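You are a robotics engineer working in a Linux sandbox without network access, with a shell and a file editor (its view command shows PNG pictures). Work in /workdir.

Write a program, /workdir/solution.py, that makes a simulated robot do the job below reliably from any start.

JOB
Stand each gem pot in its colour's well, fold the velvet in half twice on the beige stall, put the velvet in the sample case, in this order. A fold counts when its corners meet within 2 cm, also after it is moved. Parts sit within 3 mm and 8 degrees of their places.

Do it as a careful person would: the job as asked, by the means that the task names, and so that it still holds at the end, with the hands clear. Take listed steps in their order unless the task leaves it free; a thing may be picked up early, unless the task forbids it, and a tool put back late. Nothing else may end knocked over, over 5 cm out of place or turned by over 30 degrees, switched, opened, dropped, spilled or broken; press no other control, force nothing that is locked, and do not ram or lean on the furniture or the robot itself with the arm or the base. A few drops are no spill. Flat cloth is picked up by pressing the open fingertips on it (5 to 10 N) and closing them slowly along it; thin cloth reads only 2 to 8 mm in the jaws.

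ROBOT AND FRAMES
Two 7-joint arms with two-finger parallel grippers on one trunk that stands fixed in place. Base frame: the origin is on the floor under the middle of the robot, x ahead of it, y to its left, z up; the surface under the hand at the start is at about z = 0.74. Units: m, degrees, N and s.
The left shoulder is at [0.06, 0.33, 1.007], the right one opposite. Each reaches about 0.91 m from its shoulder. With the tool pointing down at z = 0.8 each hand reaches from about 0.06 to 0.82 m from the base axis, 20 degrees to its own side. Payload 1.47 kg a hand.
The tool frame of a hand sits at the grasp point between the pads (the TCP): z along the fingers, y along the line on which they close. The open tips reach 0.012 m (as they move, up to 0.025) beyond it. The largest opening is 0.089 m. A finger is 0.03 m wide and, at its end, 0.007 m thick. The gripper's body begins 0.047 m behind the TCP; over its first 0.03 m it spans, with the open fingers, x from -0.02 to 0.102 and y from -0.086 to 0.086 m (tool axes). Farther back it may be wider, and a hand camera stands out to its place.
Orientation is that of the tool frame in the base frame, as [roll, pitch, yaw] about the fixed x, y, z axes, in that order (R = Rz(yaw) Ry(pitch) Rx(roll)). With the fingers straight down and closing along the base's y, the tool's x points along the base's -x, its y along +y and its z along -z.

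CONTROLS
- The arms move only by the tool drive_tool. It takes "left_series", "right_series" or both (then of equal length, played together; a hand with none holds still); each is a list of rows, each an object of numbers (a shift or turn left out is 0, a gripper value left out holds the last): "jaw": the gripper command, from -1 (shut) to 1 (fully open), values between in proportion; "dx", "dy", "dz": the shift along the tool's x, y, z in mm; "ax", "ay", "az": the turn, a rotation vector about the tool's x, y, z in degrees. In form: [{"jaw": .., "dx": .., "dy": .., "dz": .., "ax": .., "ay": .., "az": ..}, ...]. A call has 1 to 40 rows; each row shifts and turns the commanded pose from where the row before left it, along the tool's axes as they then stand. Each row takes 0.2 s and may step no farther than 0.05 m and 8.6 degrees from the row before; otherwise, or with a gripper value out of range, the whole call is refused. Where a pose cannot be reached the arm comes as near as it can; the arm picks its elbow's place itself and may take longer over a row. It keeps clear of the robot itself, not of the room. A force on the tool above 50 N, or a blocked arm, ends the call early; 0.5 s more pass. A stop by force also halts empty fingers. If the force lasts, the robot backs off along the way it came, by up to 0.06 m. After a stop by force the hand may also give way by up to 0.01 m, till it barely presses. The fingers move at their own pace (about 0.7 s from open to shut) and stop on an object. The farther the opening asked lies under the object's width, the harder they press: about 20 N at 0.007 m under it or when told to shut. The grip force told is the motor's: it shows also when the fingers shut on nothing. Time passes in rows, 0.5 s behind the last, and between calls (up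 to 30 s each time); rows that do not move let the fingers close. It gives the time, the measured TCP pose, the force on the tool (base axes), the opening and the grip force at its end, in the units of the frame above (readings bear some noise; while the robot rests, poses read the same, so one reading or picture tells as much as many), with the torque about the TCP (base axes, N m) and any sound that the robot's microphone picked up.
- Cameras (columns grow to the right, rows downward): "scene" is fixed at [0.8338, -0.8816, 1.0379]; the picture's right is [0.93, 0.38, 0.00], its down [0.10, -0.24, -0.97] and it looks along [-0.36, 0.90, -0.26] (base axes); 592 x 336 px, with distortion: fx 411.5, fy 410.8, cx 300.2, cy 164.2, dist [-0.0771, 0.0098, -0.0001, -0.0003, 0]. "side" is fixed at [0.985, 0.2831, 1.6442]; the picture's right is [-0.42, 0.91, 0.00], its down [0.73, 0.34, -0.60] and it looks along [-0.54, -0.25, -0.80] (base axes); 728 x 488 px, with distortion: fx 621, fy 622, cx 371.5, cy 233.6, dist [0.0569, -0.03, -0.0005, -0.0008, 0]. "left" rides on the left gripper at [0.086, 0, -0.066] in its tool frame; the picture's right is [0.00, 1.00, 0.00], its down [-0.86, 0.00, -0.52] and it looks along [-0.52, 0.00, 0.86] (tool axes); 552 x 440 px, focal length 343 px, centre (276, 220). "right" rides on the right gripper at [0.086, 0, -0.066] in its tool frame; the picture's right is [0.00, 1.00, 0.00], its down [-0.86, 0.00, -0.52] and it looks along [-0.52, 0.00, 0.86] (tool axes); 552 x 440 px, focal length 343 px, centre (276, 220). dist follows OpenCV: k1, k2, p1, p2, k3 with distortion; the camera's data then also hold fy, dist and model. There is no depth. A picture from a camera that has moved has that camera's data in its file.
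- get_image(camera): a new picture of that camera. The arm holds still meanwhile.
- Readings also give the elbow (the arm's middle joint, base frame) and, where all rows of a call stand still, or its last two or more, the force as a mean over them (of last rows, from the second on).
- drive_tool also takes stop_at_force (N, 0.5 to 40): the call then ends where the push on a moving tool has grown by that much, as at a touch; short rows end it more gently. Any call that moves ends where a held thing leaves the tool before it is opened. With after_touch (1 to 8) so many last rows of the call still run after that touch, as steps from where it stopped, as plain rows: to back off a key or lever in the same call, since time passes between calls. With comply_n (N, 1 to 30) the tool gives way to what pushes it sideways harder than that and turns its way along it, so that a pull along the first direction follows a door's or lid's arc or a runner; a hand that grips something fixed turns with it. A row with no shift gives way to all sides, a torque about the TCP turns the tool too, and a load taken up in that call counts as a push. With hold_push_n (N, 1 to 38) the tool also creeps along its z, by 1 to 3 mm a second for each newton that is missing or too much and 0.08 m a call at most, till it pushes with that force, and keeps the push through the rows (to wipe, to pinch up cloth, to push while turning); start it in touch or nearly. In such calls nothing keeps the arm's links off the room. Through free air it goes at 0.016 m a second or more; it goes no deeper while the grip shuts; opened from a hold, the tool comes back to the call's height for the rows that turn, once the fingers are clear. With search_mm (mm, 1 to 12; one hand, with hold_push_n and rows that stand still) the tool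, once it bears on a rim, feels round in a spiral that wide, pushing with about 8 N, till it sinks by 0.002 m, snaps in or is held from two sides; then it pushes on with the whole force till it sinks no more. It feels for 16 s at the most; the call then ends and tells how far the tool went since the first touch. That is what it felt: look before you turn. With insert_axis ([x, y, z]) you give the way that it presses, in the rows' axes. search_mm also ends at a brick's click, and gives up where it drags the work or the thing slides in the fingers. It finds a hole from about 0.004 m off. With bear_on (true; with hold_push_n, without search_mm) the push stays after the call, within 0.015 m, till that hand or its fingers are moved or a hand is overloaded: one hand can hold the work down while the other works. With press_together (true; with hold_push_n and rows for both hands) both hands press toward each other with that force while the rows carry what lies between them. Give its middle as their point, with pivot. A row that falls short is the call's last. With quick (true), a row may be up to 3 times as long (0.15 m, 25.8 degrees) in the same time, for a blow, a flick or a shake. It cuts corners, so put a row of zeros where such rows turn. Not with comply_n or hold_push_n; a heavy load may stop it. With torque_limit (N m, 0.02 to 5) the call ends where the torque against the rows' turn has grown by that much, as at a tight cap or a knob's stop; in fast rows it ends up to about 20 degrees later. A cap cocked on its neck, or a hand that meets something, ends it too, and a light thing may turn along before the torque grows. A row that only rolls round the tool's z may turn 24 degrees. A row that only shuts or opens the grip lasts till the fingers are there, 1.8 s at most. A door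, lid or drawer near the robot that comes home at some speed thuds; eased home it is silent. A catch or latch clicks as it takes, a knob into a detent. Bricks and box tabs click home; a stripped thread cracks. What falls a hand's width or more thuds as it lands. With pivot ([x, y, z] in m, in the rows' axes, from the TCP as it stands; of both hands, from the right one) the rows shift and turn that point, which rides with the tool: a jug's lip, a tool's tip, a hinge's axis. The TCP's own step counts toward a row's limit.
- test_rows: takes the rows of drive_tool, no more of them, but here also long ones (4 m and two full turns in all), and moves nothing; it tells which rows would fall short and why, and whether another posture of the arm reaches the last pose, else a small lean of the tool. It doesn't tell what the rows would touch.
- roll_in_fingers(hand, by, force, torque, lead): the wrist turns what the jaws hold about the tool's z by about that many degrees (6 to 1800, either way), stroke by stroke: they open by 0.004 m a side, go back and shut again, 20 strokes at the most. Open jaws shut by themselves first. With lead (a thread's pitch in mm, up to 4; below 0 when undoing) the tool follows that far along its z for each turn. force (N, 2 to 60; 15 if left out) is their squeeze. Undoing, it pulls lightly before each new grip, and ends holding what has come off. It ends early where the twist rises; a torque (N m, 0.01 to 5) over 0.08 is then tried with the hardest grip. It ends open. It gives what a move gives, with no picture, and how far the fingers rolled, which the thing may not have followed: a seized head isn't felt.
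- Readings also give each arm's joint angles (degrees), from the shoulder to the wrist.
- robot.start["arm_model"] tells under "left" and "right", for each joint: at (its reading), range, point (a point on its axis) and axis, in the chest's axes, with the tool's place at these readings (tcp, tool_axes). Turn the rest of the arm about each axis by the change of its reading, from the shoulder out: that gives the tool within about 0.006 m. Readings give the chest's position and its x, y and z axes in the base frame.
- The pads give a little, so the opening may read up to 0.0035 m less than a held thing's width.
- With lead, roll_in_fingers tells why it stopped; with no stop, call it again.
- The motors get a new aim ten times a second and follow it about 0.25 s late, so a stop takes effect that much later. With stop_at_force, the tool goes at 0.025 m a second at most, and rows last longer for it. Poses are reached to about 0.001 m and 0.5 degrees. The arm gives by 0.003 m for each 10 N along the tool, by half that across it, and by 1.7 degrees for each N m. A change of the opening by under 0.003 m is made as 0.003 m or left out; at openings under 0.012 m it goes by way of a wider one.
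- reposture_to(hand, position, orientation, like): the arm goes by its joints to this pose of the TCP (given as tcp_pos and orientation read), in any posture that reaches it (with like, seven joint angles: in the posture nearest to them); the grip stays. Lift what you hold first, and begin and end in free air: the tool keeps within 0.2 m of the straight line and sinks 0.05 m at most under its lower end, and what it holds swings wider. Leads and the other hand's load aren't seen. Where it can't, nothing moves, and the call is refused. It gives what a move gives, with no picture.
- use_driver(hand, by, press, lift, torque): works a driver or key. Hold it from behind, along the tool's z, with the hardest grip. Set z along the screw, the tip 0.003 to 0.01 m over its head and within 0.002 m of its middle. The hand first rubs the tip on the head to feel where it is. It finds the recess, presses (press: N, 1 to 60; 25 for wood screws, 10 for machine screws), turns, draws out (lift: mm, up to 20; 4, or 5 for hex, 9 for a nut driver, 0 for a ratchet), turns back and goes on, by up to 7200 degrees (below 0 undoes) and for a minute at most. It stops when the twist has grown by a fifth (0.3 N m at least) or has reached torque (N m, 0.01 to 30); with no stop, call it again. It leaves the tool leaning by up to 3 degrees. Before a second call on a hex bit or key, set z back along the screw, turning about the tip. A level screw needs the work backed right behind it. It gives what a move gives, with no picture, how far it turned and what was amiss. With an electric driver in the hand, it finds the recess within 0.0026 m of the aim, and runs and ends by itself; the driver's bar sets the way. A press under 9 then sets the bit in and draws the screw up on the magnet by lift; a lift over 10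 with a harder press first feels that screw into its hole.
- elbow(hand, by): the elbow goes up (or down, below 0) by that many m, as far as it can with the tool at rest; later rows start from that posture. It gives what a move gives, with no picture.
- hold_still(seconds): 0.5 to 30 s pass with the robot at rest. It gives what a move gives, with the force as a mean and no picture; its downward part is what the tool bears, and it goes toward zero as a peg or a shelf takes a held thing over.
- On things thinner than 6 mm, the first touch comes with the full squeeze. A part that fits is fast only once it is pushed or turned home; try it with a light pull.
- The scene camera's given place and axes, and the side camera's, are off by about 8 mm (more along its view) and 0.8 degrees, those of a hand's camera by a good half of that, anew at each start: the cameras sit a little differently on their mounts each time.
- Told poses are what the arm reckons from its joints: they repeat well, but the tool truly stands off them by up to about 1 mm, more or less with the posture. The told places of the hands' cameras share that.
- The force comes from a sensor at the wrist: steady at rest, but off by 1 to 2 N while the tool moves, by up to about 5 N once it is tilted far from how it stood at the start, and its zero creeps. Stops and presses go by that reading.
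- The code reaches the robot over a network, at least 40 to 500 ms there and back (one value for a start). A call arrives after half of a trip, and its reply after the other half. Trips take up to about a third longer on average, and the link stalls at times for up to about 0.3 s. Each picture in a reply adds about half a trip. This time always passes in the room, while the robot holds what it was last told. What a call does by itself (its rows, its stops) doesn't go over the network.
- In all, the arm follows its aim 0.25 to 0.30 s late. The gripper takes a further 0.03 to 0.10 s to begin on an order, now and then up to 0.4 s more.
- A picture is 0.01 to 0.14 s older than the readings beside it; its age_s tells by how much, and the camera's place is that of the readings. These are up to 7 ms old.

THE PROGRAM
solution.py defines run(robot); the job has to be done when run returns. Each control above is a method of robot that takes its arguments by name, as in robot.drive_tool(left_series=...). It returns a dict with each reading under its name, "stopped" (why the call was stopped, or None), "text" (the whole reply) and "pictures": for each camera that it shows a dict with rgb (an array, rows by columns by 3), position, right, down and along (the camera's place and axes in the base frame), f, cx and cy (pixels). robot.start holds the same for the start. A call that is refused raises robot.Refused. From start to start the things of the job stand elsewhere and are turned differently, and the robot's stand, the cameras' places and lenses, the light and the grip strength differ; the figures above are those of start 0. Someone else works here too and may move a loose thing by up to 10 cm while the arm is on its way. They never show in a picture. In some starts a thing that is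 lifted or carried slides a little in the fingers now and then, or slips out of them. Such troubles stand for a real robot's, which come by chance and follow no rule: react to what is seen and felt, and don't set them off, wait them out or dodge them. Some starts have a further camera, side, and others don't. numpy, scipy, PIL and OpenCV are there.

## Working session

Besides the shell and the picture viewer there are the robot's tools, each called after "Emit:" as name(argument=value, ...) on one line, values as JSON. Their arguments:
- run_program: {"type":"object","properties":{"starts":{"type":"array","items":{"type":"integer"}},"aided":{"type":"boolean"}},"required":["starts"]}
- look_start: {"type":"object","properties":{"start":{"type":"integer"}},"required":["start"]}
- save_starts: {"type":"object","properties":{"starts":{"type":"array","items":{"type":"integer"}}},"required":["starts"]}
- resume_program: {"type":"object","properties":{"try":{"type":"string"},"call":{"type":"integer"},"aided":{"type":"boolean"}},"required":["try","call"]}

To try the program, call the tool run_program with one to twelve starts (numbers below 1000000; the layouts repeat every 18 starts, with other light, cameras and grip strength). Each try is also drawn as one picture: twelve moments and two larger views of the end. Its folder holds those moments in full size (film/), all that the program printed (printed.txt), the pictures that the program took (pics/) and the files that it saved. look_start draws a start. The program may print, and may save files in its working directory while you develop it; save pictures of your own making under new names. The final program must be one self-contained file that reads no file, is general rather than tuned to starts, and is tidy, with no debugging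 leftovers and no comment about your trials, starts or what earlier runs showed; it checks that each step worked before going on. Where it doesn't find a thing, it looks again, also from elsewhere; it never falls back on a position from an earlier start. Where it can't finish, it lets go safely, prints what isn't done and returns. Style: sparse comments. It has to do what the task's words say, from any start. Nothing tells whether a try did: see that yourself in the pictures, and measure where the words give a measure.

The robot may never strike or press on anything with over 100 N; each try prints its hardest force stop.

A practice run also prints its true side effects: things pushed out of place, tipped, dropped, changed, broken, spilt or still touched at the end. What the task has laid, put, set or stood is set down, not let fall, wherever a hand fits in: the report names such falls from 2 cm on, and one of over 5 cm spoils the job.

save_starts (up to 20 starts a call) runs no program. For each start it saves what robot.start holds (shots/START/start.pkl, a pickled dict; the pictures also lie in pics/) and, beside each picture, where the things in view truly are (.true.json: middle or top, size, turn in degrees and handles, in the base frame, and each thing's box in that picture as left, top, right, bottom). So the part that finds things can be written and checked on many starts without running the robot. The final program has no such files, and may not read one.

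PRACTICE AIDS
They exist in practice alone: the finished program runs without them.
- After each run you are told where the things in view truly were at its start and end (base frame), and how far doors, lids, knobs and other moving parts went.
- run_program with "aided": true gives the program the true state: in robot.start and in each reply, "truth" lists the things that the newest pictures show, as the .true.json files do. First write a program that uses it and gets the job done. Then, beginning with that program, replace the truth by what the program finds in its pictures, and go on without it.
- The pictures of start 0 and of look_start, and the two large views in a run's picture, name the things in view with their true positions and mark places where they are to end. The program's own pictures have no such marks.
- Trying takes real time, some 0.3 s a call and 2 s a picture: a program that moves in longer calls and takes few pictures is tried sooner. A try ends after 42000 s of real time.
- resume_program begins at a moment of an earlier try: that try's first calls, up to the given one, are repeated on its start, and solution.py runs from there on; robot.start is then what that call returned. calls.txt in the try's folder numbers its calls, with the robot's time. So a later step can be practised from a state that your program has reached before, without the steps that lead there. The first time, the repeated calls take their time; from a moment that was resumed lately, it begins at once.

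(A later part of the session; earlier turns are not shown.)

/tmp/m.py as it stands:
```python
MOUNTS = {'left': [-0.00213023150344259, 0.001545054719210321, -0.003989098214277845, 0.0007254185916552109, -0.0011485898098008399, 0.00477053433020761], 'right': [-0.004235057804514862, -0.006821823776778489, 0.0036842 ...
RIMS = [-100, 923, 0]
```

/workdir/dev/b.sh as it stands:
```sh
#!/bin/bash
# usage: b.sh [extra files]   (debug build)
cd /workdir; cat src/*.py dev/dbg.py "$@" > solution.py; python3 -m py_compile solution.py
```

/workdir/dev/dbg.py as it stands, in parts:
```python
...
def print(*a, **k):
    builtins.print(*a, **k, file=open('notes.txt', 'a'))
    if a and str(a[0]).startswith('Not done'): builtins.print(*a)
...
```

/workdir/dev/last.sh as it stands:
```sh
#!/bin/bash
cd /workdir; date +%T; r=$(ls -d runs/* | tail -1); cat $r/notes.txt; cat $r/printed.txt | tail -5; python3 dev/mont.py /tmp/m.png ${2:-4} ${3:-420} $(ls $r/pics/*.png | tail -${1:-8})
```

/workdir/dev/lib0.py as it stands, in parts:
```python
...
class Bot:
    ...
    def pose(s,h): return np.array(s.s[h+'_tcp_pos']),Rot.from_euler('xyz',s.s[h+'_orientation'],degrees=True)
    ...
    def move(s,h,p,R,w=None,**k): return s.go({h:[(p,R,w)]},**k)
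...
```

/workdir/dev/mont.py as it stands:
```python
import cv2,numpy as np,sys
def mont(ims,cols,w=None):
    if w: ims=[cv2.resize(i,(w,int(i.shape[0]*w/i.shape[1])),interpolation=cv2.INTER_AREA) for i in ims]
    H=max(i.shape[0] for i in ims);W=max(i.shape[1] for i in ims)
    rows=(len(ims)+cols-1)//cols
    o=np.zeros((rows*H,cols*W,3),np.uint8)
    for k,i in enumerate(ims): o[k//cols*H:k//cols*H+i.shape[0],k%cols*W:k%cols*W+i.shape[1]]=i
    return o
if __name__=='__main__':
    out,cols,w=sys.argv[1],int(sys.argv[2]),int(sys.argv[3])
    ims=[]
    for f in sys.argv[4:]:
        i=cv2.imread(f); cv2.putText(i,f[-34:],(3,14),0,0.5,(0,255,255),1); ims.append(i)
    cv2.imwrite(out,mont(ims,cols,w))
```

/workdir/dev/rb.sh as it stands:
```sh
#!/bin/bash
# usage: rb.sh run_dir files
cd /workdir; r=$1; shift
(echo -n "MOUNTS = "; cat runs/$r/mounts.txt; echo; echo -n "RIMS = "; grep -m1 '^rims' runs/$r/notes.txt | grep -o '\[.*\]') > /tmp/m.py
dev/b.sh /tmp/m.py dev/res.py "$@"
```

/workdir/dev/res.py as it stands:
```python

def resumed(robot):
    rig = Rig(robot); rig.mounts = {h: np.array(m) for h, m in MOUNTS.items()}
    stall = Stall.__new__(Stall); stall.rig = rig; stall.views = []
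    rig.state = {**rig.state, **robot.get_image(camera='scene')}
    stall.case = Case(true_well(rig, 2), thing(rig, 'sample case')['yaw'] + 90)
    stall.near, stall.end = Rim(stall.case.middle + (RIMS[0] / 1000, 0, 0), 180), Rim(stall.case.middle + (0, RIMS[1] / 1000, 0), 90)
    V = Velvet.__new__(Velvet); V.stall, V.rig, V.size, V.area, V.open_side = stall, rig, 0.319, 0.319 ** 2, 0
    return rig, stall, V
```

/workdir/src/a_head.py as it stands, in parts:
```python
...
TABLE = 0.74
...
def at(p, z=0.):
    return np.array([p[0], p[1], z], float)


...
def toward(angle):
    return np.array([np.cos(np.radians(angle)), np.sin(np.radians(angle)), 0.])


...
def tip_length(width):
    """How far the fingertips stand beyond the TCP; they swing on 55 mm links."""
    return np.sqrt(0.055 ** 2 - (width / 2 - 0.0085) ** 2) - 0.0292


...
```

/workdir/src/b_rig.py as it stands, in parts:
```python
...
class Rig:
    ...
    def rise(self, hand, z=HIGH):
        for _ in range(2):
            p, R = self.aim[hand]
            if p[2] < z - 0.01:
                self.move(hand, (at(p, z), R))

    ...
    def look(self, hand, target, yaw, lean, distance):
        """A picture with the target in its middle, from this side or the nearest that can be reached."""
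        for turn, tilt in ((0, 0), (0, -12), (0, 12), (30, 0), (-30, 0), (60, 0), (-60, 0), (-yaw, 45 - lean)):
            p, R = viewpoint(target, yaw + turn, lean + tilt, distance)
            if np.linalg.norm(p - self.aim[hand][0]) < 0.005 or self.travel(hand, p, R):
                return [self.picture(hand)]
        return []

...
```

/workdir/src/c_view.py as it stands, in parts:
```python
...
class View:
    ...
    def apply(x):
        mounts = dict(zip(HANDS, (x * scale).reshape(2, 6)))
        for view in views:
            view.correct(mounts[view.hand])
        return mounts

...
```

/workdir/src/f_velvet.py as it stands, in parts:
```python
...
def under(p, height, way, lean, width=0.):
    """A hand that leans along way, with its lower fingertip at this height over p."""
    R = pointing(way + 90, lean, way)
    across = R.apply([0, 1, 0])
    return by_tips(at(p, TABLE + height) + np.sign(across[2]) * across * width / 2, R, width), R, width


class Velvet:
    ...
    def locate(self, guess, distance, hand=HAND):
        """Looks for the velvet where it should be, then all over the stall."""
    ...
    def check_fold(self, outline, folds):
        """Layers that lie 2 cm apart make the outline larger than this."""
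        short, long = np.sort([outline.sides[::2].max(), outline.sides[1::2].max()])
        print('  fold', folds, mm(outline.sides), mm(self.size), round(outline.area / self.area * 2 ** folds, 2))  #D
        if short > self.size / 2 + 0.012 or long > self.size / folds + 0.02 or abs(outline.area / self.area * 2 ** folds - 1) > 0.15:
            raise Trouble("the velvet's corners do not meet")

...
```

View /workdir/runs/059_start1014/film.png

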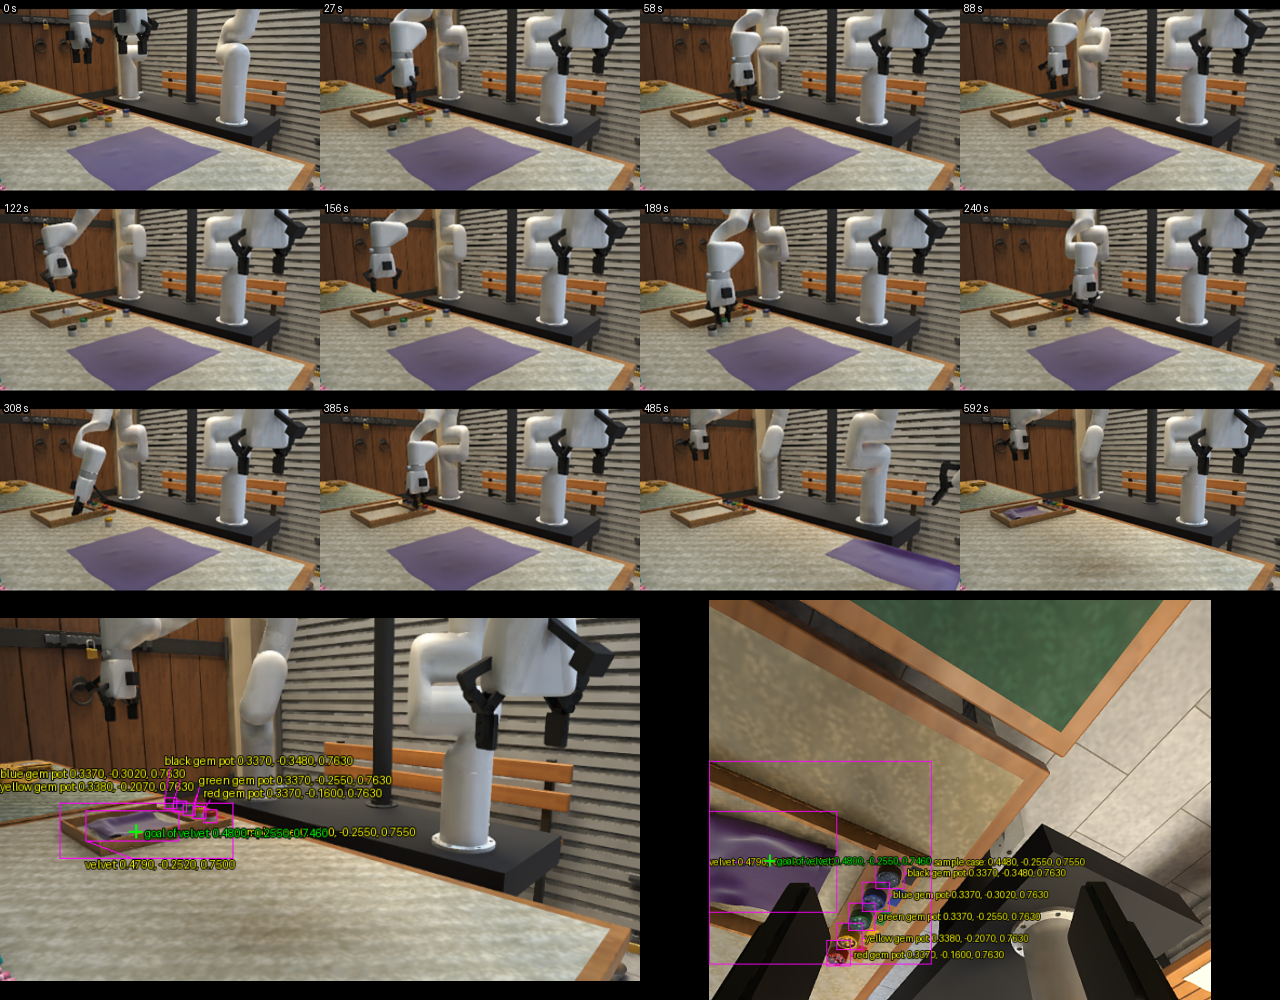

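```bash
cd /workdir && for s in 1009 1014 1015 1019 1010; do echo $s; tail -72 runs/059_start$s/calls.txt | awk '{printf "%s:%s%s ", $1, substr($4,1,1), (NR>1? sprintf("%.0f",$2-p):""); p=$2}'; echo; done
```

```text
1009
169:d 170:d1 171:r4 172:d2 173:d3 174:r4 175:d2 176:g0 177:r2 178:g0 179:d2 180:d1 181:d2 182:d8 183:d2 184:d2 185:r2 186:d1 187:g0 188:r3 189:d1 190:d2 191:d6 192:d4 193:d9 194:d2 195:d2 196:d1 197:r3 198:d2 199:g0 200:r5 201:g0 202:r2 203:g0 204:d2 205:d1 206:d2 207:d4 208:d1 209:d1 210:r2 211:d1 212:g0 213:r2 214:d2 215:d2 216:d7 217:d4 218:d9 219:d6 220:d5 221:g0 222:d7 223:d3 224:r4 225:d2 226:g0 227:r4 228:g0 229:r2 230:g0 231:d2 232:d1 233:d2 234:d2 235:d2 236:d1 237:r2 238:d1 239:g0 240:r2 
1014
216:d 217:d1 218:d2 219:d2 220:d2 221:d2 222:d9 223:d1 224:d5 225:d6 226:d2 227:d1 228:r4 229:d1 230:d2 231:r4 232:d1 233:g0 234:r2 235:g0 236:d2 237:d1 238:d2 239:d8 240:d1 241:d1 242:d1 243:r2 244:d1 245:g0 246:r2 247:d1 248:d2 249:d6 250:d4 251:d9 252:d2 253:d2 254:d1 255:r3 256:d1 257:g0 258:r4 259:g0 260:r2 261:g0 262:d2 263:d1 264:d2 265:d4 266:d1 267:d1 268:r2 269:d1 270:g0 271:r2 272:d1 273:d2 274:d6 275:d4 276:d9 277:d6 278:d4 279:g0 280:d7 281:d3 282:r4 283:d1 284:g0 285:r4 286:g0 287:r2 
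1015
153:r 154:g0 155:g0 156:d3 157:d1 158:d2 159:d2 160:d9 161:d2 162:d6 163:d6 164:d2 165:d1 166:r4 167:d2 168:d2 169:r4 170:d2 171:g0 172:r2 173:g0 174:d2 175:d1 176:d2 177:d7 178:d2 179:d2 180:r2 181:d1 182:g0 183:r3 184:d1 185:d2 186:d7 187:d4 188:d9 189:d2 190:d2 191:d1 192:r3 193:d2 194:g0 195:r4 196:g0 197:r2 198:g0 199:d2 200:d1 201:d2 202:d4 203:d1 204:d1 205:r2 206:d1 207:g0 208:r2 209:d1 210:d2 211:d7 212:d4 213:d9 214:d6 215:d5 216:g0 217:d7 218:d3 219:r4 220:d2 221:g0 222:r4 223:g0 224:r2 
1019
109:r 110:g0 111:g0 112:d3 113:d2 114:d2 115:d2 116:d9 117:d2 118:d5 119:d6 120:d2 121:d1 122:r4 123:d2 124:d3 125:r4 126:d2 127:g0 128:r2 129:g0 130:d2 131:d1 132:d2 133:d6 134:d2 135:d2 136:r2 137:d1 138:g0 139:r2 140:d2 141:d2 142:d6 143:d4 144:d9 145:d2 146:d2 147:d1 148:r2 149:d2 150:g0 151:r4 152:g0 153:r2 154:g0 155:d2 156:d1 157:d2 158:d5 159:d1 160:d1 161:r2 162:d2 163:g0 164:r2 165:d1 166:d2 167:d7 168:d4 169:d9 170:d6 171:d5 172:g0 173:d7 174:d3 175:r4 176:d2 177:g0 178:r4 179:g0 180:r2 
1010
106:r 107:g0 108:g1 109:d4 110:d1 111:d2 112:d2 113:d4 114:d2 115:d5 116:d6 117:d3 118:d1 119:r4 120:d2 121:d2 122:r4 123:d2 124:g0 125:r2 126:g0 127:d2 128:d2 129:d2 130:d8 131:d2 132:d2 133:r2 134:d2 135:g0 136:r3 137:d2 138:d2 139:d7 140:d4 141:d9 142:d2 143:d2 144:d2 145:r3 146:d2 147:g0 148:r5 149:g0 150:r3 151:g0 152:d2 153:d2 154:d2 155:d4 156:d2 157:d2 158:r2 159:d2 160:g0 161:r3 162:d2 163:d2 164:d7 165:d4 166:d9 167:d6 168:d5 169:g0 170:d8 171:d3 172:r4 173:d2 174:g1 175:r4 176:g0 177:r2 
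```

```bash
cd /workdir && dev/b.sh
```

```text
(no output)
```

Emit:
run_program(starts=[1009,1014,1015,1019], aided=true)

```text
start 1009: the program ran to its end; ended at 507 s after 237 calls; force stops 0; side effects: none; picture: runs/060_start1009/film.png
truly, at the start (base frame, m): red gem pot middle [0.37, -0.108, 0.757], turned 71.0 degrees; yellow gem pot middle [0.388, -0.017, 0.757], turned 141.0 degrees; green gem pot middle [0.284, -0.004, 0.757], turned -135.0 degrees; blue gem pot middle [0.645, -0.116, 0.757], turned -135.0 degrees; black gem pot middle [0.588, -0.078, 0.757], turned 169.0 degrees; velvet middle [0.49, 0.246, 0.74], its own corners [[0.351, 0.437, 0.741], [0.303, 0.117, 0.741], [0.622, 0.063, 0.742], [0.669, 0.383, 0.741]], 100% lying open; beige stall top [0.585, 0.01, 0.74], turned -90.0 degrees; sample case top [0.48, -0.305, 0.746], turned -90.0 degrees; sample case middle [0.448, -0.305, 0.755], turned -90.0 degrees
truly, at the end (base frame, m): red gem pot middle [0.338, -0.21, 0.763], turned 65.0 degrees; yellow gem pot middle [0.338, -0.258, 0.763], turned 141.0 degrees; green gem pot middle [0.338, -0.305, 0.763], turned -135.0 degrees; blue gem pot middle [0.338, -0.351, 0.763], turned -135.0 degrees; black gem pot middle [0.338, -0.398, 0.763], turned 170.0 degrees; velvet middle [0.481, -0.306, 0.75], its own corners [[0.402, -0.235, 0.753], [0.405, -0.228, 0.747], [0.405, -0.222, 0.749], [0.406, -0.234, 0.749]], 28% lying open; beige stall top [0.585, 0.01, 0.74], turned -90.0 degrees; sample case top [0.48, -0.305, 0.746], turned -90.0 degrees; sample case middle [0.448, -0.305, 0.755], turned -90.0 degrees

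start 1014: the program ran to its end; ended at 385 s after 188 calls; force stops 0; side effects: none; picture: runs/060_start1014/film.png
truly, at the start (base frame, m): red gem pot middle [0.4, -0.097, 0.757], turned 2.0 degrees; yellow gem pot middle [0.428, 0.007, 0.757], turned 117.0 degrees; green gem pot middle [0.497, -0.062, 0.757], turned 164.0 degrees; blue gem pot middle [0.302, -0.047, 0.757], turned -9.0 degrees; black gem pot middle [0.571, -0.004, 0.757], turned 117.0 degrees; velvet middle [0.493, 0.27, 0.74], its own corners [[0.335, 0.445, 0.741], [0.321, 0.122, 0.741], [0.644, 0.102, 0.742], [0.657, 0.425, 0.741]], 100% lying open; beige stall top [0.585, 0.06, 0.74], turned -90.0 degrees; sample case top [0.48, -0.255, 0.746], turned -90.0 degrees; sample case middle [0.448, -0.255, 0.755], turned -90.0 degrees
truly, at the end (base frame, m): red gem pot middle [0.337, -0.161, 0.763], turned 1.0 degrees; yellow gem pot middle [0.336, -0.209, 0.763], turned 117.0 degrees; green gem pot middle [0.337, -0.255, 0.763], turned 164.0 degrees; blue gem pot middle [0.336, -0.302, 0.763], turned -10.0 degrees; black gem pot middle [0.337, -0.348, 0.763], turned 117.0 degrees; velvet middle [0.481, -0.255, 0.75], its own corners [[0.395, -0.179, 0.752], [0.4, -0.195, 0.747], [0.399, -0.192, 0.748], [0.4, -0.178, 0.75]], 26% lying open; beige stall top [0.585, 0.06, 0.74], turned -90.0 degrees; sample case top [0.48, -0.255, 0.746], turned -90.0 degrees; sample case middle [0.448, -0.255, 0.755], turned -90.0 degrees

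start 1015: the program ran to its end; ended at 518 s after 232 calls; force stops 0; side effects: none; picture: runs/060_start1015/film.png
truly, at the start (base frame, m): red gem pot middle [0.553, -0.074, 0.757], turned -138.0 degrees; yellow gem pot middle [0.466, -0.109, 0.757], turned 13.0 degrees; green gem pot middle [0.491, -0.2, 0.757], turned -8.0 degrees; blue gem pot middle [0.371, -0.101, 0.757], turned 75.0 degrees; black gem pot middle [0.612, -0.199, 0.757], turned -77.0 degrees; velvet middle [0.481, 0.211, 0.74], its own corners [[0.383, 0.426, 0.741], [0.272, 0.122, 0.741], [0.573, 0.005, 0.741], [0.684, 0.309, 0.741]], 100% lying open; beige stall top [0.585, -0.04, 0.74], turned -90.0 degrees; sample case top [0.48, -0.355, 0.746], turned -90.0 degrees; sample case middle [0.448, -0.355, 0.755], turned -90.0 degrees; bracelet roll middle [0.87, -0.43, 0.776], turned -89.0 degrees
truly, at the end (base frame, m): red gem pot middle [0.338, -0.26, 0.763], turned -138.0 degrees; yellow gem pot middle [0.337, -0.307, 0.763], turned 11.0 degrees; green gem pot middle [0.338, -0.354, 0.763], turned -8.0 degrees; blue gem pot middle [0.338, -0.402, 0.763], turned 75.0 degrees; black gem pot middle [0.338, -0.449, 0.763], turned -81.0 degrees; velvet middle [0.467, -0.345, 0.75], its own corners [[0.385, -0.269, 0.753], [0.389, -0.274, 0.747], [0.388, -0.268, 0.748], [0.391, -0.272, 0.749]], 26% lying open; beige stall top [0.585, -0.04, 0.74], turned -90.0 degrees; sample case top [0.48, -0.355, 0.746], turned -90.0 degrees; sample case middle [0.448, -0.355, 0.755], turned -90.0 degrees

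start 1019: the program ran to its end; ended at 414 s after 184 calls; force stops 0; side effects: none; picture: runs/060_start1019/film.png
truly, at the start (base frame, m): red gem pot middle [0.476, -0.143, 0.757], turned 96.0 degrees; yellow gem pot middle [0.624, -0.115, 0.757], turned 88.0 degrees; green gem pot middle [0.696, -0.133, 0.757], turned -112.0 degrees; blue gem pot middle [0.484, -0.073, 0.757], turned 152.0 degrees; black gem pot middle [0.414, -0.119, 0.757], turned -70.0 degrees; velvet middle [0.598, 0.193, 0.74], its own corners [[0.482, 0.399, 0.741], [0.397, 0.087, 0.741], [0.707, -0.004, 0.742], [0.792, 0.308, 0.741]], 100% lying open; beige stall top [0.685, -0.04, 0.74], turned -90.0 degrees; sample case top [0.58, -0.355, 0.746], turned -90.0 degrees; sample case middle [0.548, -0.355, 0.755], turned -90.0 degrees
truly, at the end (base frame, m): red gem pot middle [0.438, -0.26, 0.763], turned 96.0 degrees; yellow gem pot middle [0.438, -0.308, 0.763], turned 90.0 degrees; green gem pot middle [0.437, -0.355, 0.763], turned -112.0 degrees; blue gem pot middle [0.438, -0.402, 0.763], turned 152.0 degrees; black gem pot middle [0.438, -0.448, 0.763], turned -70.0 degrees; velvet middle [0.574, -0.346, 0.75], its own corners [[0.49, -0.268, 0.752], [0.496, -0.28, 0.747], [0.494, -0.274, 0.748], [0.494, -0.273, 0.749]], 26% lying open; beige stall top [0.685, -0.04, 0.74], turned -90.0 degrees; sample case top [0.58, -0.355, 0.746], turned -90.0 degrees; sample case middle [0.548, -0.355, 0.755], turned -90.0 degrees
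```

```bash
cd /workdir && for r in runs/060_*; do echo $r; grep -A30 '  open' $r/notes.txt | grep -v STOP; done
```

```text
runs/060_start1009
  open [321, 321, 322, 320] [0, -1, 0] 0.0
  widths [2.0, 2.0] | free o[-1,-1] l[-7,-6] top 16
  fold 1 [320, 158, 326, 156] 320 1.01
  slant 55  over [0, 0] -0.1 short 15 took 2.3 27.8 true [[66, 24], [70, -299], [69, -305], [67, 18]] mov [68, 23] rest [70, -303] taken -90.2 across -89.8
 | free s[-2,0,6,-4] t[0,1,0,-1] SP 10 top 29
  fold 2 [163, 158, 164, 168] 320 1.04
 tow 30 0  slant 55  over [1, -2] 1.2 short 5 took 11.2 26.4 | near s[5,-2,-7,5] t[-1,2,2,-2] SP 13
 tow 30 0 | free s[5,-2,-8,5] t[2,0,0,-2] SP 13 top 31
  in bay [93, 116] [-90, -71]
 | free s[5,-2,-8,4] t[3,0,0,-1] SP 14 top 31
  in bay [87, 86] [-87, -85]
  fold 2 [168, 171, 169, 165] 320 1.09
runs/060_start1014
  open [321, 322, 323, 322] [1, 1, 0] 0.1
  widths [2.0, 2.0] | free o[-1,-2] l[-7,-6] top 16
  fold 1 [321, 159, 326, 156] 320 1.0
  slant 55  over [5, 1] 0.4 short 16 took 2.5 27.8 true [[67, 27], [70, -296], [68, -302], [66, 21]] mov [68, 24] rest [68, -303] taken -90.5 across -90.0
 | free s[3,-9,-3,8] t[0,2,0,-3] SP 18 top 35
  fold 2 [152, 157, 163, 167] 320 1.0
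 tow 30 0  slant 55  over [1, -3] -0.1 short -4 took 3.6 27.5 | near s[-4,8,3,-8] t[2,1,-1,-2] SP 16
 tow 30 0 | free s[-7,9,6,-8] t[3,-2,-1,-2] SP 17 top 28
  in bay [92, 89] [-86, -86]
  fold 2 [166, 169, 163, 164] 320 1.05
runs/060_start1015
  open [318, 319, 319, 321] [0, 0, 0] 0.0
  widths [2.1, 2.1] | free o[-4,0] l[-6,-5] top 16
  fold 1 [320, 159, 324, 156] 319 1.0
  slant 55  over [-2, -1] -0.3 short 11 took 2.3 26.9 true [[70, 24], [73, -298], [72, -303], [68, 19]] mov [69, 22] rest [73, -302] taken -89.6 across -89.4
 | free s[-2,0,5,-3] t[3,0,0,-3] SP 10 top 29
  fold 2 [160, 161, 162, 168] 319 1.04
  over [-1, -2] 1.0 short 3 took 12.4 25.6 | near s[4,-1,-5,3] t[3,0,0,-2] SP 11
 tow 40 0 | free s[-2,3,-3,1] t[3,-1,0,-3] SP 9 top 33
  in bay [71, 95] [-97, -73]
  fold 2 [162, 163, 158, 162] 319 1.02
runs/060_start1019
  open [319, 320, 319, 319] [0, 1, 0] 0.0
  widths [2.1, 2.1] | free o[-1,-1] l[-6,-5] top 16
  fold 1 [318, 158, 323, 156] 319 1.0
  slant 55  over [3, -2] 0.3 short 11 took 2.3 27.9 true [[67, 25], [69, -297], [67, -302], [66, 20]] mov [68, 20] rest [69, -303] taken -90.3 across -89.9
 | free s[0,-3,3,-1] t[0,1,0,-2] SP 7 top 32
  fold 2 [156, 158, 162, 166] 319 1.01
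  over [-2, -1] 0.2 short 2 took 12.0 28.0 | near s[-2,4,-2,1] t[0,1,1,-2] SP 9
 tow 54 3 | free s[-6,6,0,-1] t[4,-3,-1,-1] SP 14 top 33
  in bay [83, 93] [-91, -76]
  fold 2 [163, 160, 155, 162] 319 1.01
```

```bash
cd /workdir && fs=""; for s in 1014 1009 1019; do r=runs/060_start$s/pics; ls $r/*left.png | tail -9 | xargs -n1 basename | tr '\n' ' '; echo; l=($(ls $r/*left.png | tail -6)); fs="$fs ${l[0]} ${l[1]} ${l[2]} ${l[5]}"; done; python3 dev/mont.py /tmp/m.png 4 480 $fs
```

```text
138_left.png 160_left.png 162_left.png 173_left.png 180_left.png 188_left.png 192_left.png 203_left.png 210_left.png 
186_left.png 206_left.png 208_left.png 218_left.png 225_left.png 232_left.png 237_left.png 246_left.png 253_left.png 
140_left.png 160_left.png 162_left.png 172_left.png 179_left.png 187_left.png 191_left.png 201_left.png 208_left.png 
```

View /tmp/m.png

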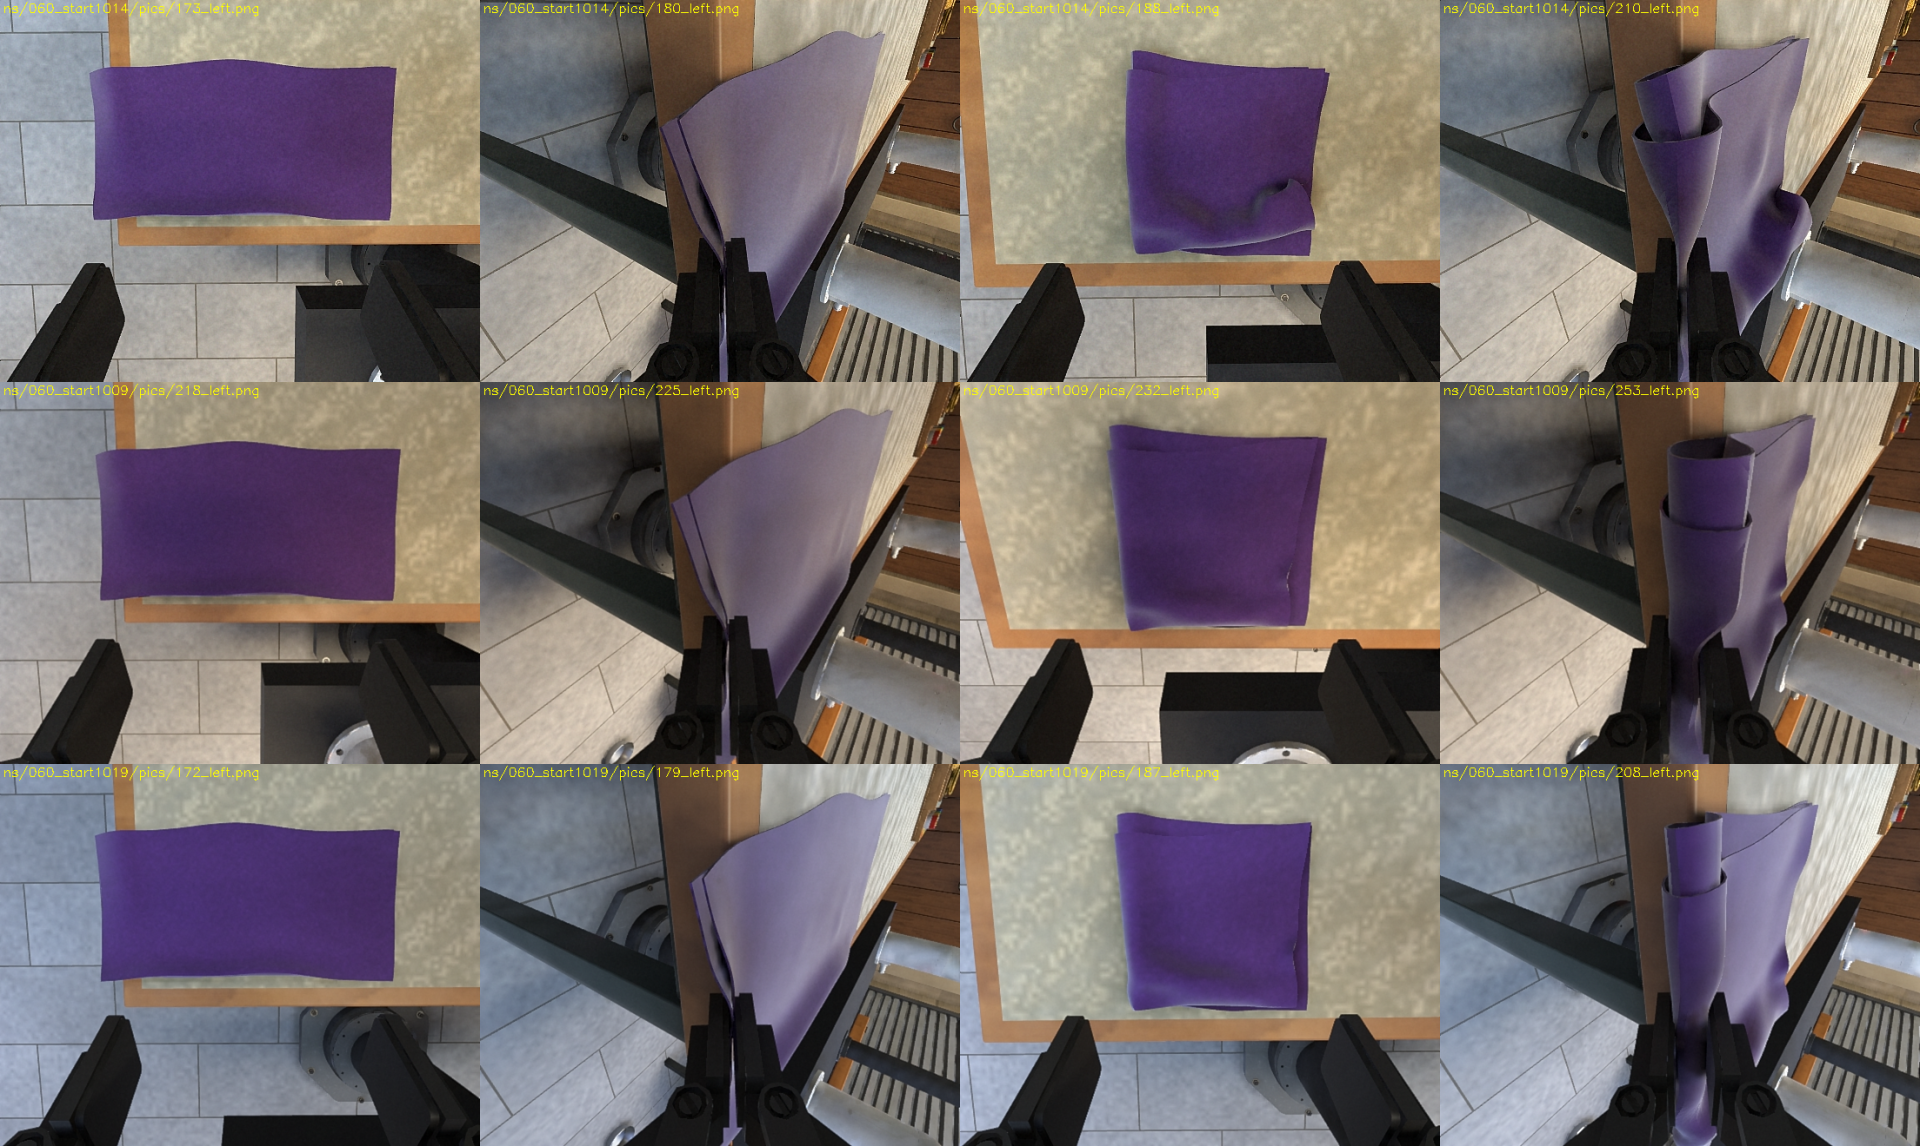

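```bash
cd /workdir && ls -lt dev | head -20; diff <(cat src/*.py dev/dbg.py) runs/055_start203/solution.py | tail -60; for s in 1014 1009; do echo $s; tail -60 runs/060_start$s/calls.txt | awk '{printf "%s:%s%s ", $1, substr($4,1,1), (NR>1? sprintf("%.0f",$2-p):""); p=$2}'; echo; done
```

```text
total 11516
-rw-r--r-- 1 agent agent   70760 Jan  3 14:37 final_059.py
-rw-r--r-- 1 agent agent    1786 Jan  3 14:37 lint.py
-rw-r--r-- 1 agent agent      86 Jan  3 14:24 x_set.py
-rw-r--r-- 1 agent agent     661 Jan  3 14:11 x_ref.py
-rw-r--r-- 1 agent agent     567 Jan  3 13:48 e20.py
-rw-r--r-- 1 agent agent    1391 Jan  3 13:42 r11.py
-rw-r--r-- 1 agent agent    1110 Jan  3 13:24 n.py
-rw-r--r-- 1 agent agent     415 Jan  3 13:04 t_v.py
-rw-r--r-- 1 agent agent     388 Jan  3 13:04 final.py
-rw-r--r-- 1 agent agent     781 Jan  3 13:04 e19.py
-rw-r--r-- 1 agent agent    1261 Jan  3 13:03 t_acr2.py
-rw-r--r-- 1 agent agent  717372 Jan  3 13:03 acr.pkl
-rw-r--r-- 1 agent agent     663 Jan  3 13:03 t_acr.py
-rwxr-xr-x 1 agent agent     498 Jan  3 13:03 n.sh
-rw-r--r-- 1 agent agent     677 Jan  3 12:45 t_tow.py
-rw-r--r-- 1 agent agent    4178 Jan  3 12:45 e18.py
-rw-r--r-- 1 agent agent    1363 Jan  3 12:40 r10.py
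-rw-r--r-- 1 agent agent     465 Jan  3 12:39 t_len.py
-rw-r--r-- 1 agent agent     670 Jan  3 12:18 t_pick3.py
<                  *[under(end, 0.014, way, -50)] * 2, step=0.013, turn=5)
---
>         rig.move(hand, under((start + end) / 2, 0.39 * self.size, heading(across), 0), *[under(end, 0.014, way, -50)] * 2, step=0.013, turn=5)
1431,1445c1423,1427
<         self.settle()
< 
<     def settle(self):
<         """Draws the packet to the bay's middle if it has come to lie at a wall."""
<         self.stall.watch_case()
<         case = self.stall.case
<         self.locate(case.bay(), 0.3, 'right')
<         for _ in range(3):
<             o = self.outline
<             rel(self.rig, 'free', toward(90), 180); print('  in bay', mm((case.own(o.edge) - case.own(case.bay())).max(0)[:2]), mm((case.own(o.edge) - case.own(case.bay())).min(0)[:2]))  #D
<             if case.off_bay(o.edge).max() < 0.108 or case.off_bay(o.middle) > 0.06:
<                 break
<             self.slide(o.middle, o.yaw, case.bay(), wrap(case.yaw - o.yaw, 90), 'right')
<         self.check_fold(self.outline, 2)
<         if case.off_bay(self.outline.edge).max() > 0.116:
---
>         outline = self.locate(stall.case.bay(), 0.3, 'right')
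>         rel(rig, 'free', toward(90), 180)  #D
>         self.check_fold(outline, 2)
>         print('  in bay', mm((stall.case.own(outline.edge) - stall.case.own(stall.case.bay())).max(0)[:2]), mm((stall.case.own(outline.edge) - stall.case.own(stall.case.bay())).min(0)[:2]))  #D
>         if stall.case.off_bay(outline.edge).max() > 0.118:
1531a1514,1547
> MOUNTS = {'left': [-0.0014214551388769627, -0.0021511701912794285, -2.5298916574876653e-05, 0.0041907009930828186, 0.0009558773311156576, 0.0015365781602939014], 'right': [0.0013358959474164297, 0.0002017066285347716, -0.001154402590305205, 0.008223148282764764, -0.011871607346943333, 0.002474343774832282]}
> RIMS = [-99, 923, 0]
> 
> def resumed(robot):
>     rig = Rig(robot); rig.mounts = {h: np.array(m) for h, m in MOUNTS.items()}
>     stall = Stall.__new__(Stall); stall.rig = rig; stall.views = []
>     rig.state = {**rig.state, **robot.get_image(camera='scene')}
>     stall.case = Case(true_well(rig, 2), thing(rig, 'sample case')['yaw'] + 90)
>     stall.near, stall.end = Rim(stall.case.middle + (RIMS[0] / 1000, 0, 0), 180), Rim(stall.case.middle + (0, RIMS[1] / 1000, 0), 90)
>     V = Velvet.__new__(Velvet); V.stall, V.rig, V.size, V.area, V.open_side = stall, rig, 0.319, 0.319 ** 2, 0
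>     return rig, stall, V
> 
> def run(robot):
>     rig, stall, V = resumed(robot); hand = 'left'; rig.asked[hand] = 0
>     p, R = rig.pose(hand); start = at(p + R.apply([0, 0, tip_length(0)]))
>     def T():
>         rig.state = {**rig.state, **robot.get_image(camera='right')}; return tr(rig, None)
>     rig.look('right', start + (0.02, -0.26, 0.), 125, 80, 0.45)
>     c = T(); moving, resting = at(c[0] + c[3]) / 2, at(c[1] + c[2]) / 2; across = unit(resting - moving); way = heading(across)
>     end = start + ((resting + moving - 2 * start) @ across) * across; X = toward(way + 90)
>     def go(name, path):
>         print(name)
>         for back, side, h, lean in path:
>             q = end - back * across + side * X
>             rig.move(hand, under(q, h, way, lean), step=0.013, turn=5)
>             c = T(); d = c[[0, 3]] - at(q, TABLE + h)
>             print('   ', mm(h), lean, 'A', mm([d[0] @ X, d[0] @ across, d[0][2]]), 'D', mm([d[1] @ X, d[1] @ across, d[1][2]]))
>         rel(rig, 'free', -across, way + 90)
>     L = 35
>     go('bent', [(0.14, 0, 0.115, 55), (0.06, 0, 0.06, L), (0, 0, 0.022, L), (0, 0, 0.02, 0), (0, 0, 0.017, -25), (0, 0, 0.014, -50)])
>     rig.move(hand, *[under(end, 0.014, way, -50, w) for w in (0.013, 0.013, 0.02)], under(end + 0.045 * across, 0.03, way, -50, 0.02), step=0.013)
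>     rig.rise(hand); T()
>     rel(rig, 'free', -across, way + 90)
>     V.check_fold(V.locate(end - 0.06 * across, 0.26), 2)
1014
129:d 130:g0 131:r2 132:g0 133:d2 134:d1 135:d2 136:d9 137:d1 138:d1 139:d2 140:r2 141:d1 142:g0 143:r2 144:d1 145:d2 146:d6 147:d4 148:g0 149:d9 150:d2 151:d2 152:d1 153:r3 154:d1 155:g0 156:r4 157:g0 158:r3 159:g0 160:d2 161:d1 162:d2 163:d2 164:d4 165:d1 166:d1 167:r2 168:d1 169:g0 170:r2 171:d1 172:d3 173:d7 174:d4 175:g0 176:d9 177:d6 178:d4 179:g0 180:d7 181:g0 182:d3 183:r4 184:d1 185:g0 186:r4 187:g0 188:r2 
1009
178:d 179:r2 180:d1 181:g0 182:r3 183:d2 184:d2 185:d7 186:d4 187:g0 188:d9 189:d2 190:d2 191:d1 192:r2 193:d2 194:g0 195:r4 196:g0 197:r2 198:g0 199:d2 200:d1 201:d2 202:d4 203:d2 204:d1 205:r2 206:d1 207:g0 208:r2 209:d1 210:d2 211:d7 212:d4 213:g0 214:d9 215:d6 216:d4 217:g0 218:d7 219:g0 220:d3 221:r4 222:d2 223:g0 224:r4 225:g0 226:r2 227:g0 228:d2 229:d1 230:d2 231:d2 232:d2 233:d2 234:r2 235:d1 236:g0 237:r2 
```

```bash
cd /workdir && cat > dev/x_dr.py <<'EOF'

def run(robot):
    rig, stall, V = resumed(robot); hand = 'left'; rig.asked[hand] = 0
    p, R = rig.pose(hand); start = at(p + R.apply([0, 0, tip_length(0)]))
    def T():
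        rig.state = {**rig.state, **robot.get_image(camera='right')}; return tr(rig, None)
    rig.look('right', start + (-0.04, -0.26, 0.), 65, 88, 0.36)
    moving, resting = start + at(MOV) / 1000, start + at(REST) / 1000; across = toward(ACROSS); way = ACROSS
    end = start + ((resting + moving - 2 * start) @ across - 0.009) * across; X = toward(way + 90)
    def go(name, path):
        for back, h, lean, w in path:
            q = end - back * across
            rig.move(hand, under(q, h, way, lean, w), step=0.013, turn=5)
            c = T(); d = c - end
            print('   ', mm(back), mm(h), lean, mm(w), *[mm([e @ X, e @ across, e[2] - TABLE]) for e in d])
    go('', PATH)
    rig.rise(hand); T()
    rel(rig, 'free', -across, way + 90)
    V.check_fold(V.locate(end - 0.06 * across, 0.26), 2)
EOF
cat > /tmp/p.py <<'EOF'
MOV, REST, ACROSS = [68, 24], [68, -303], -90.0
PATH = [(0.135, 0.115, 50, 0), (0.06, 0.063, 40, 0), (0, 0.022, 32, 0), (0, 0.0195, 5, 0), (0, 0.017, -22, 0), (0, 0.014, -50, 0), (0, 0.014, -50, 0.013), (0, 0.014, -50, 0.02), (-0.015, 0.019, -50, 0.02), (-0.045, 0.03, -50, 0.02)]
EOF
dev/rb.sh 060_start1014 dev/x_dr.py /tmp/p.py
```

```text
(no output)
```

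Emit:
resume_program(try="060_start1014", call=148, aided=true)

```text
start 1014: the program ran to its end; ended at 315 s after 28 calls; force stops 0; side effects: none; picture: runs/061_start1014/film.png
truly, at the start (base frame, m): red gem pot middle [0.4, -0.097, 0.757], turned 2.0 degrees; yellow gem pot middle [0.428, 0.007, 0.757], turned 117.0 degrees; green gem pot middle [0.497, -0.062, 0.757], turned 164.0 degrees; blue gem pot middle [0.302, -0.047, 0.757], turned -9.0 degrees; black gem pot middle [0.571, -0.004, 0.757], turned 117.0 degrees; velvet middle [0.493, 0.27, 0.74], its own corners [[0.335, 0.445, 0.741], [0.321, 0.122, 0.741], [0.644, 0.102, 0.742], [0.657, 0.425, 0.741]], 100% lying open; beige stall top [0.585, 0.06, 0.74], turned -90.0 degrees; sample case top [0.48, -0.255, 0.746], turned -90.0 degrees; sample case middle [0.448, -0.255, 0.755], turned -90.0 degrees
truly, at the end (base frame, m): red gem pot middle [0.337, -0.161, 0.763], turned 1.0 degrees; yellow gem pot middle [0.336, -0.209, 0.763], turned 117.0 degrees; green gem pot middle [0.337, -0.255, 0.763], turned 164.0 degrees; blue gem pot middle [0.336, -0.302, 0.763], turned -10.0 degrees; black gem pot middle [0.337, -0.348, 0.763], turned 117.0 degrees; velvet middle [0.348, 0.451, 0.746], its own corners [[0.419, 0.378, 0.762], [0.42, 0.376, 0.741], [0.418, 0.371, 0.743], [0.403, 0.364, 0.757]], 27% lying open; beige stall top [0.585, 0.06, 0.74], turned -90.0 degrees; sample case top [0.48, -0.255, 0.746], turned -90.0 degrees
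```

```bash
cd /workdir && dev/last.sh 12 4 460
```

```text
16:33:04
    135 115 50 0 [54, -172, 100] [69, 27, 1] [67, 32, 3] [64, -158, 116]
    60 63 40 0 [63, -90, 65] [69, 27, 1] [67, 32, 3] [66, -79, 70]
    0 22 32 0 [66, -10, 42] [69, 27, 1] [67, 33, 3] [65, 2, 41]
    0 20 5 0 [65, 1, 44] [69, 27, 1] [67, 33, 3] [61, 22, 37]
    0 17 -22 0 [64, 17, 36] [68, 31, 1] [66, 36, 3] [51, 31, 32]
    0 14 -50 0 [60, 25, 31] [65, 31, 1] [63, 37, 3] [33, 34, 11]
    0 14 -50 13 [64, 25, 28] [65, 32, 1] [63, 37, 3] [45, 37, 24]
    0 14 -50 20 [65, 24, 29] [65, 32, 1] [63, 37, 3] [44, 36, 26]
    -15 19 -50 20 [64, 30, 22] [65, 32, 1] [63, 37, 3] [48, 44, 17]
    -45 30 -50 20 [64, 30, 22] [65, 32, 1] [63, 37, 3] [48, 44, 17]
 | free s[-6,-4,1,8] t[4,5,3,-12] SP 26 top 38
  fold 2 [154, 159, 166, 165] 319 0.99
```

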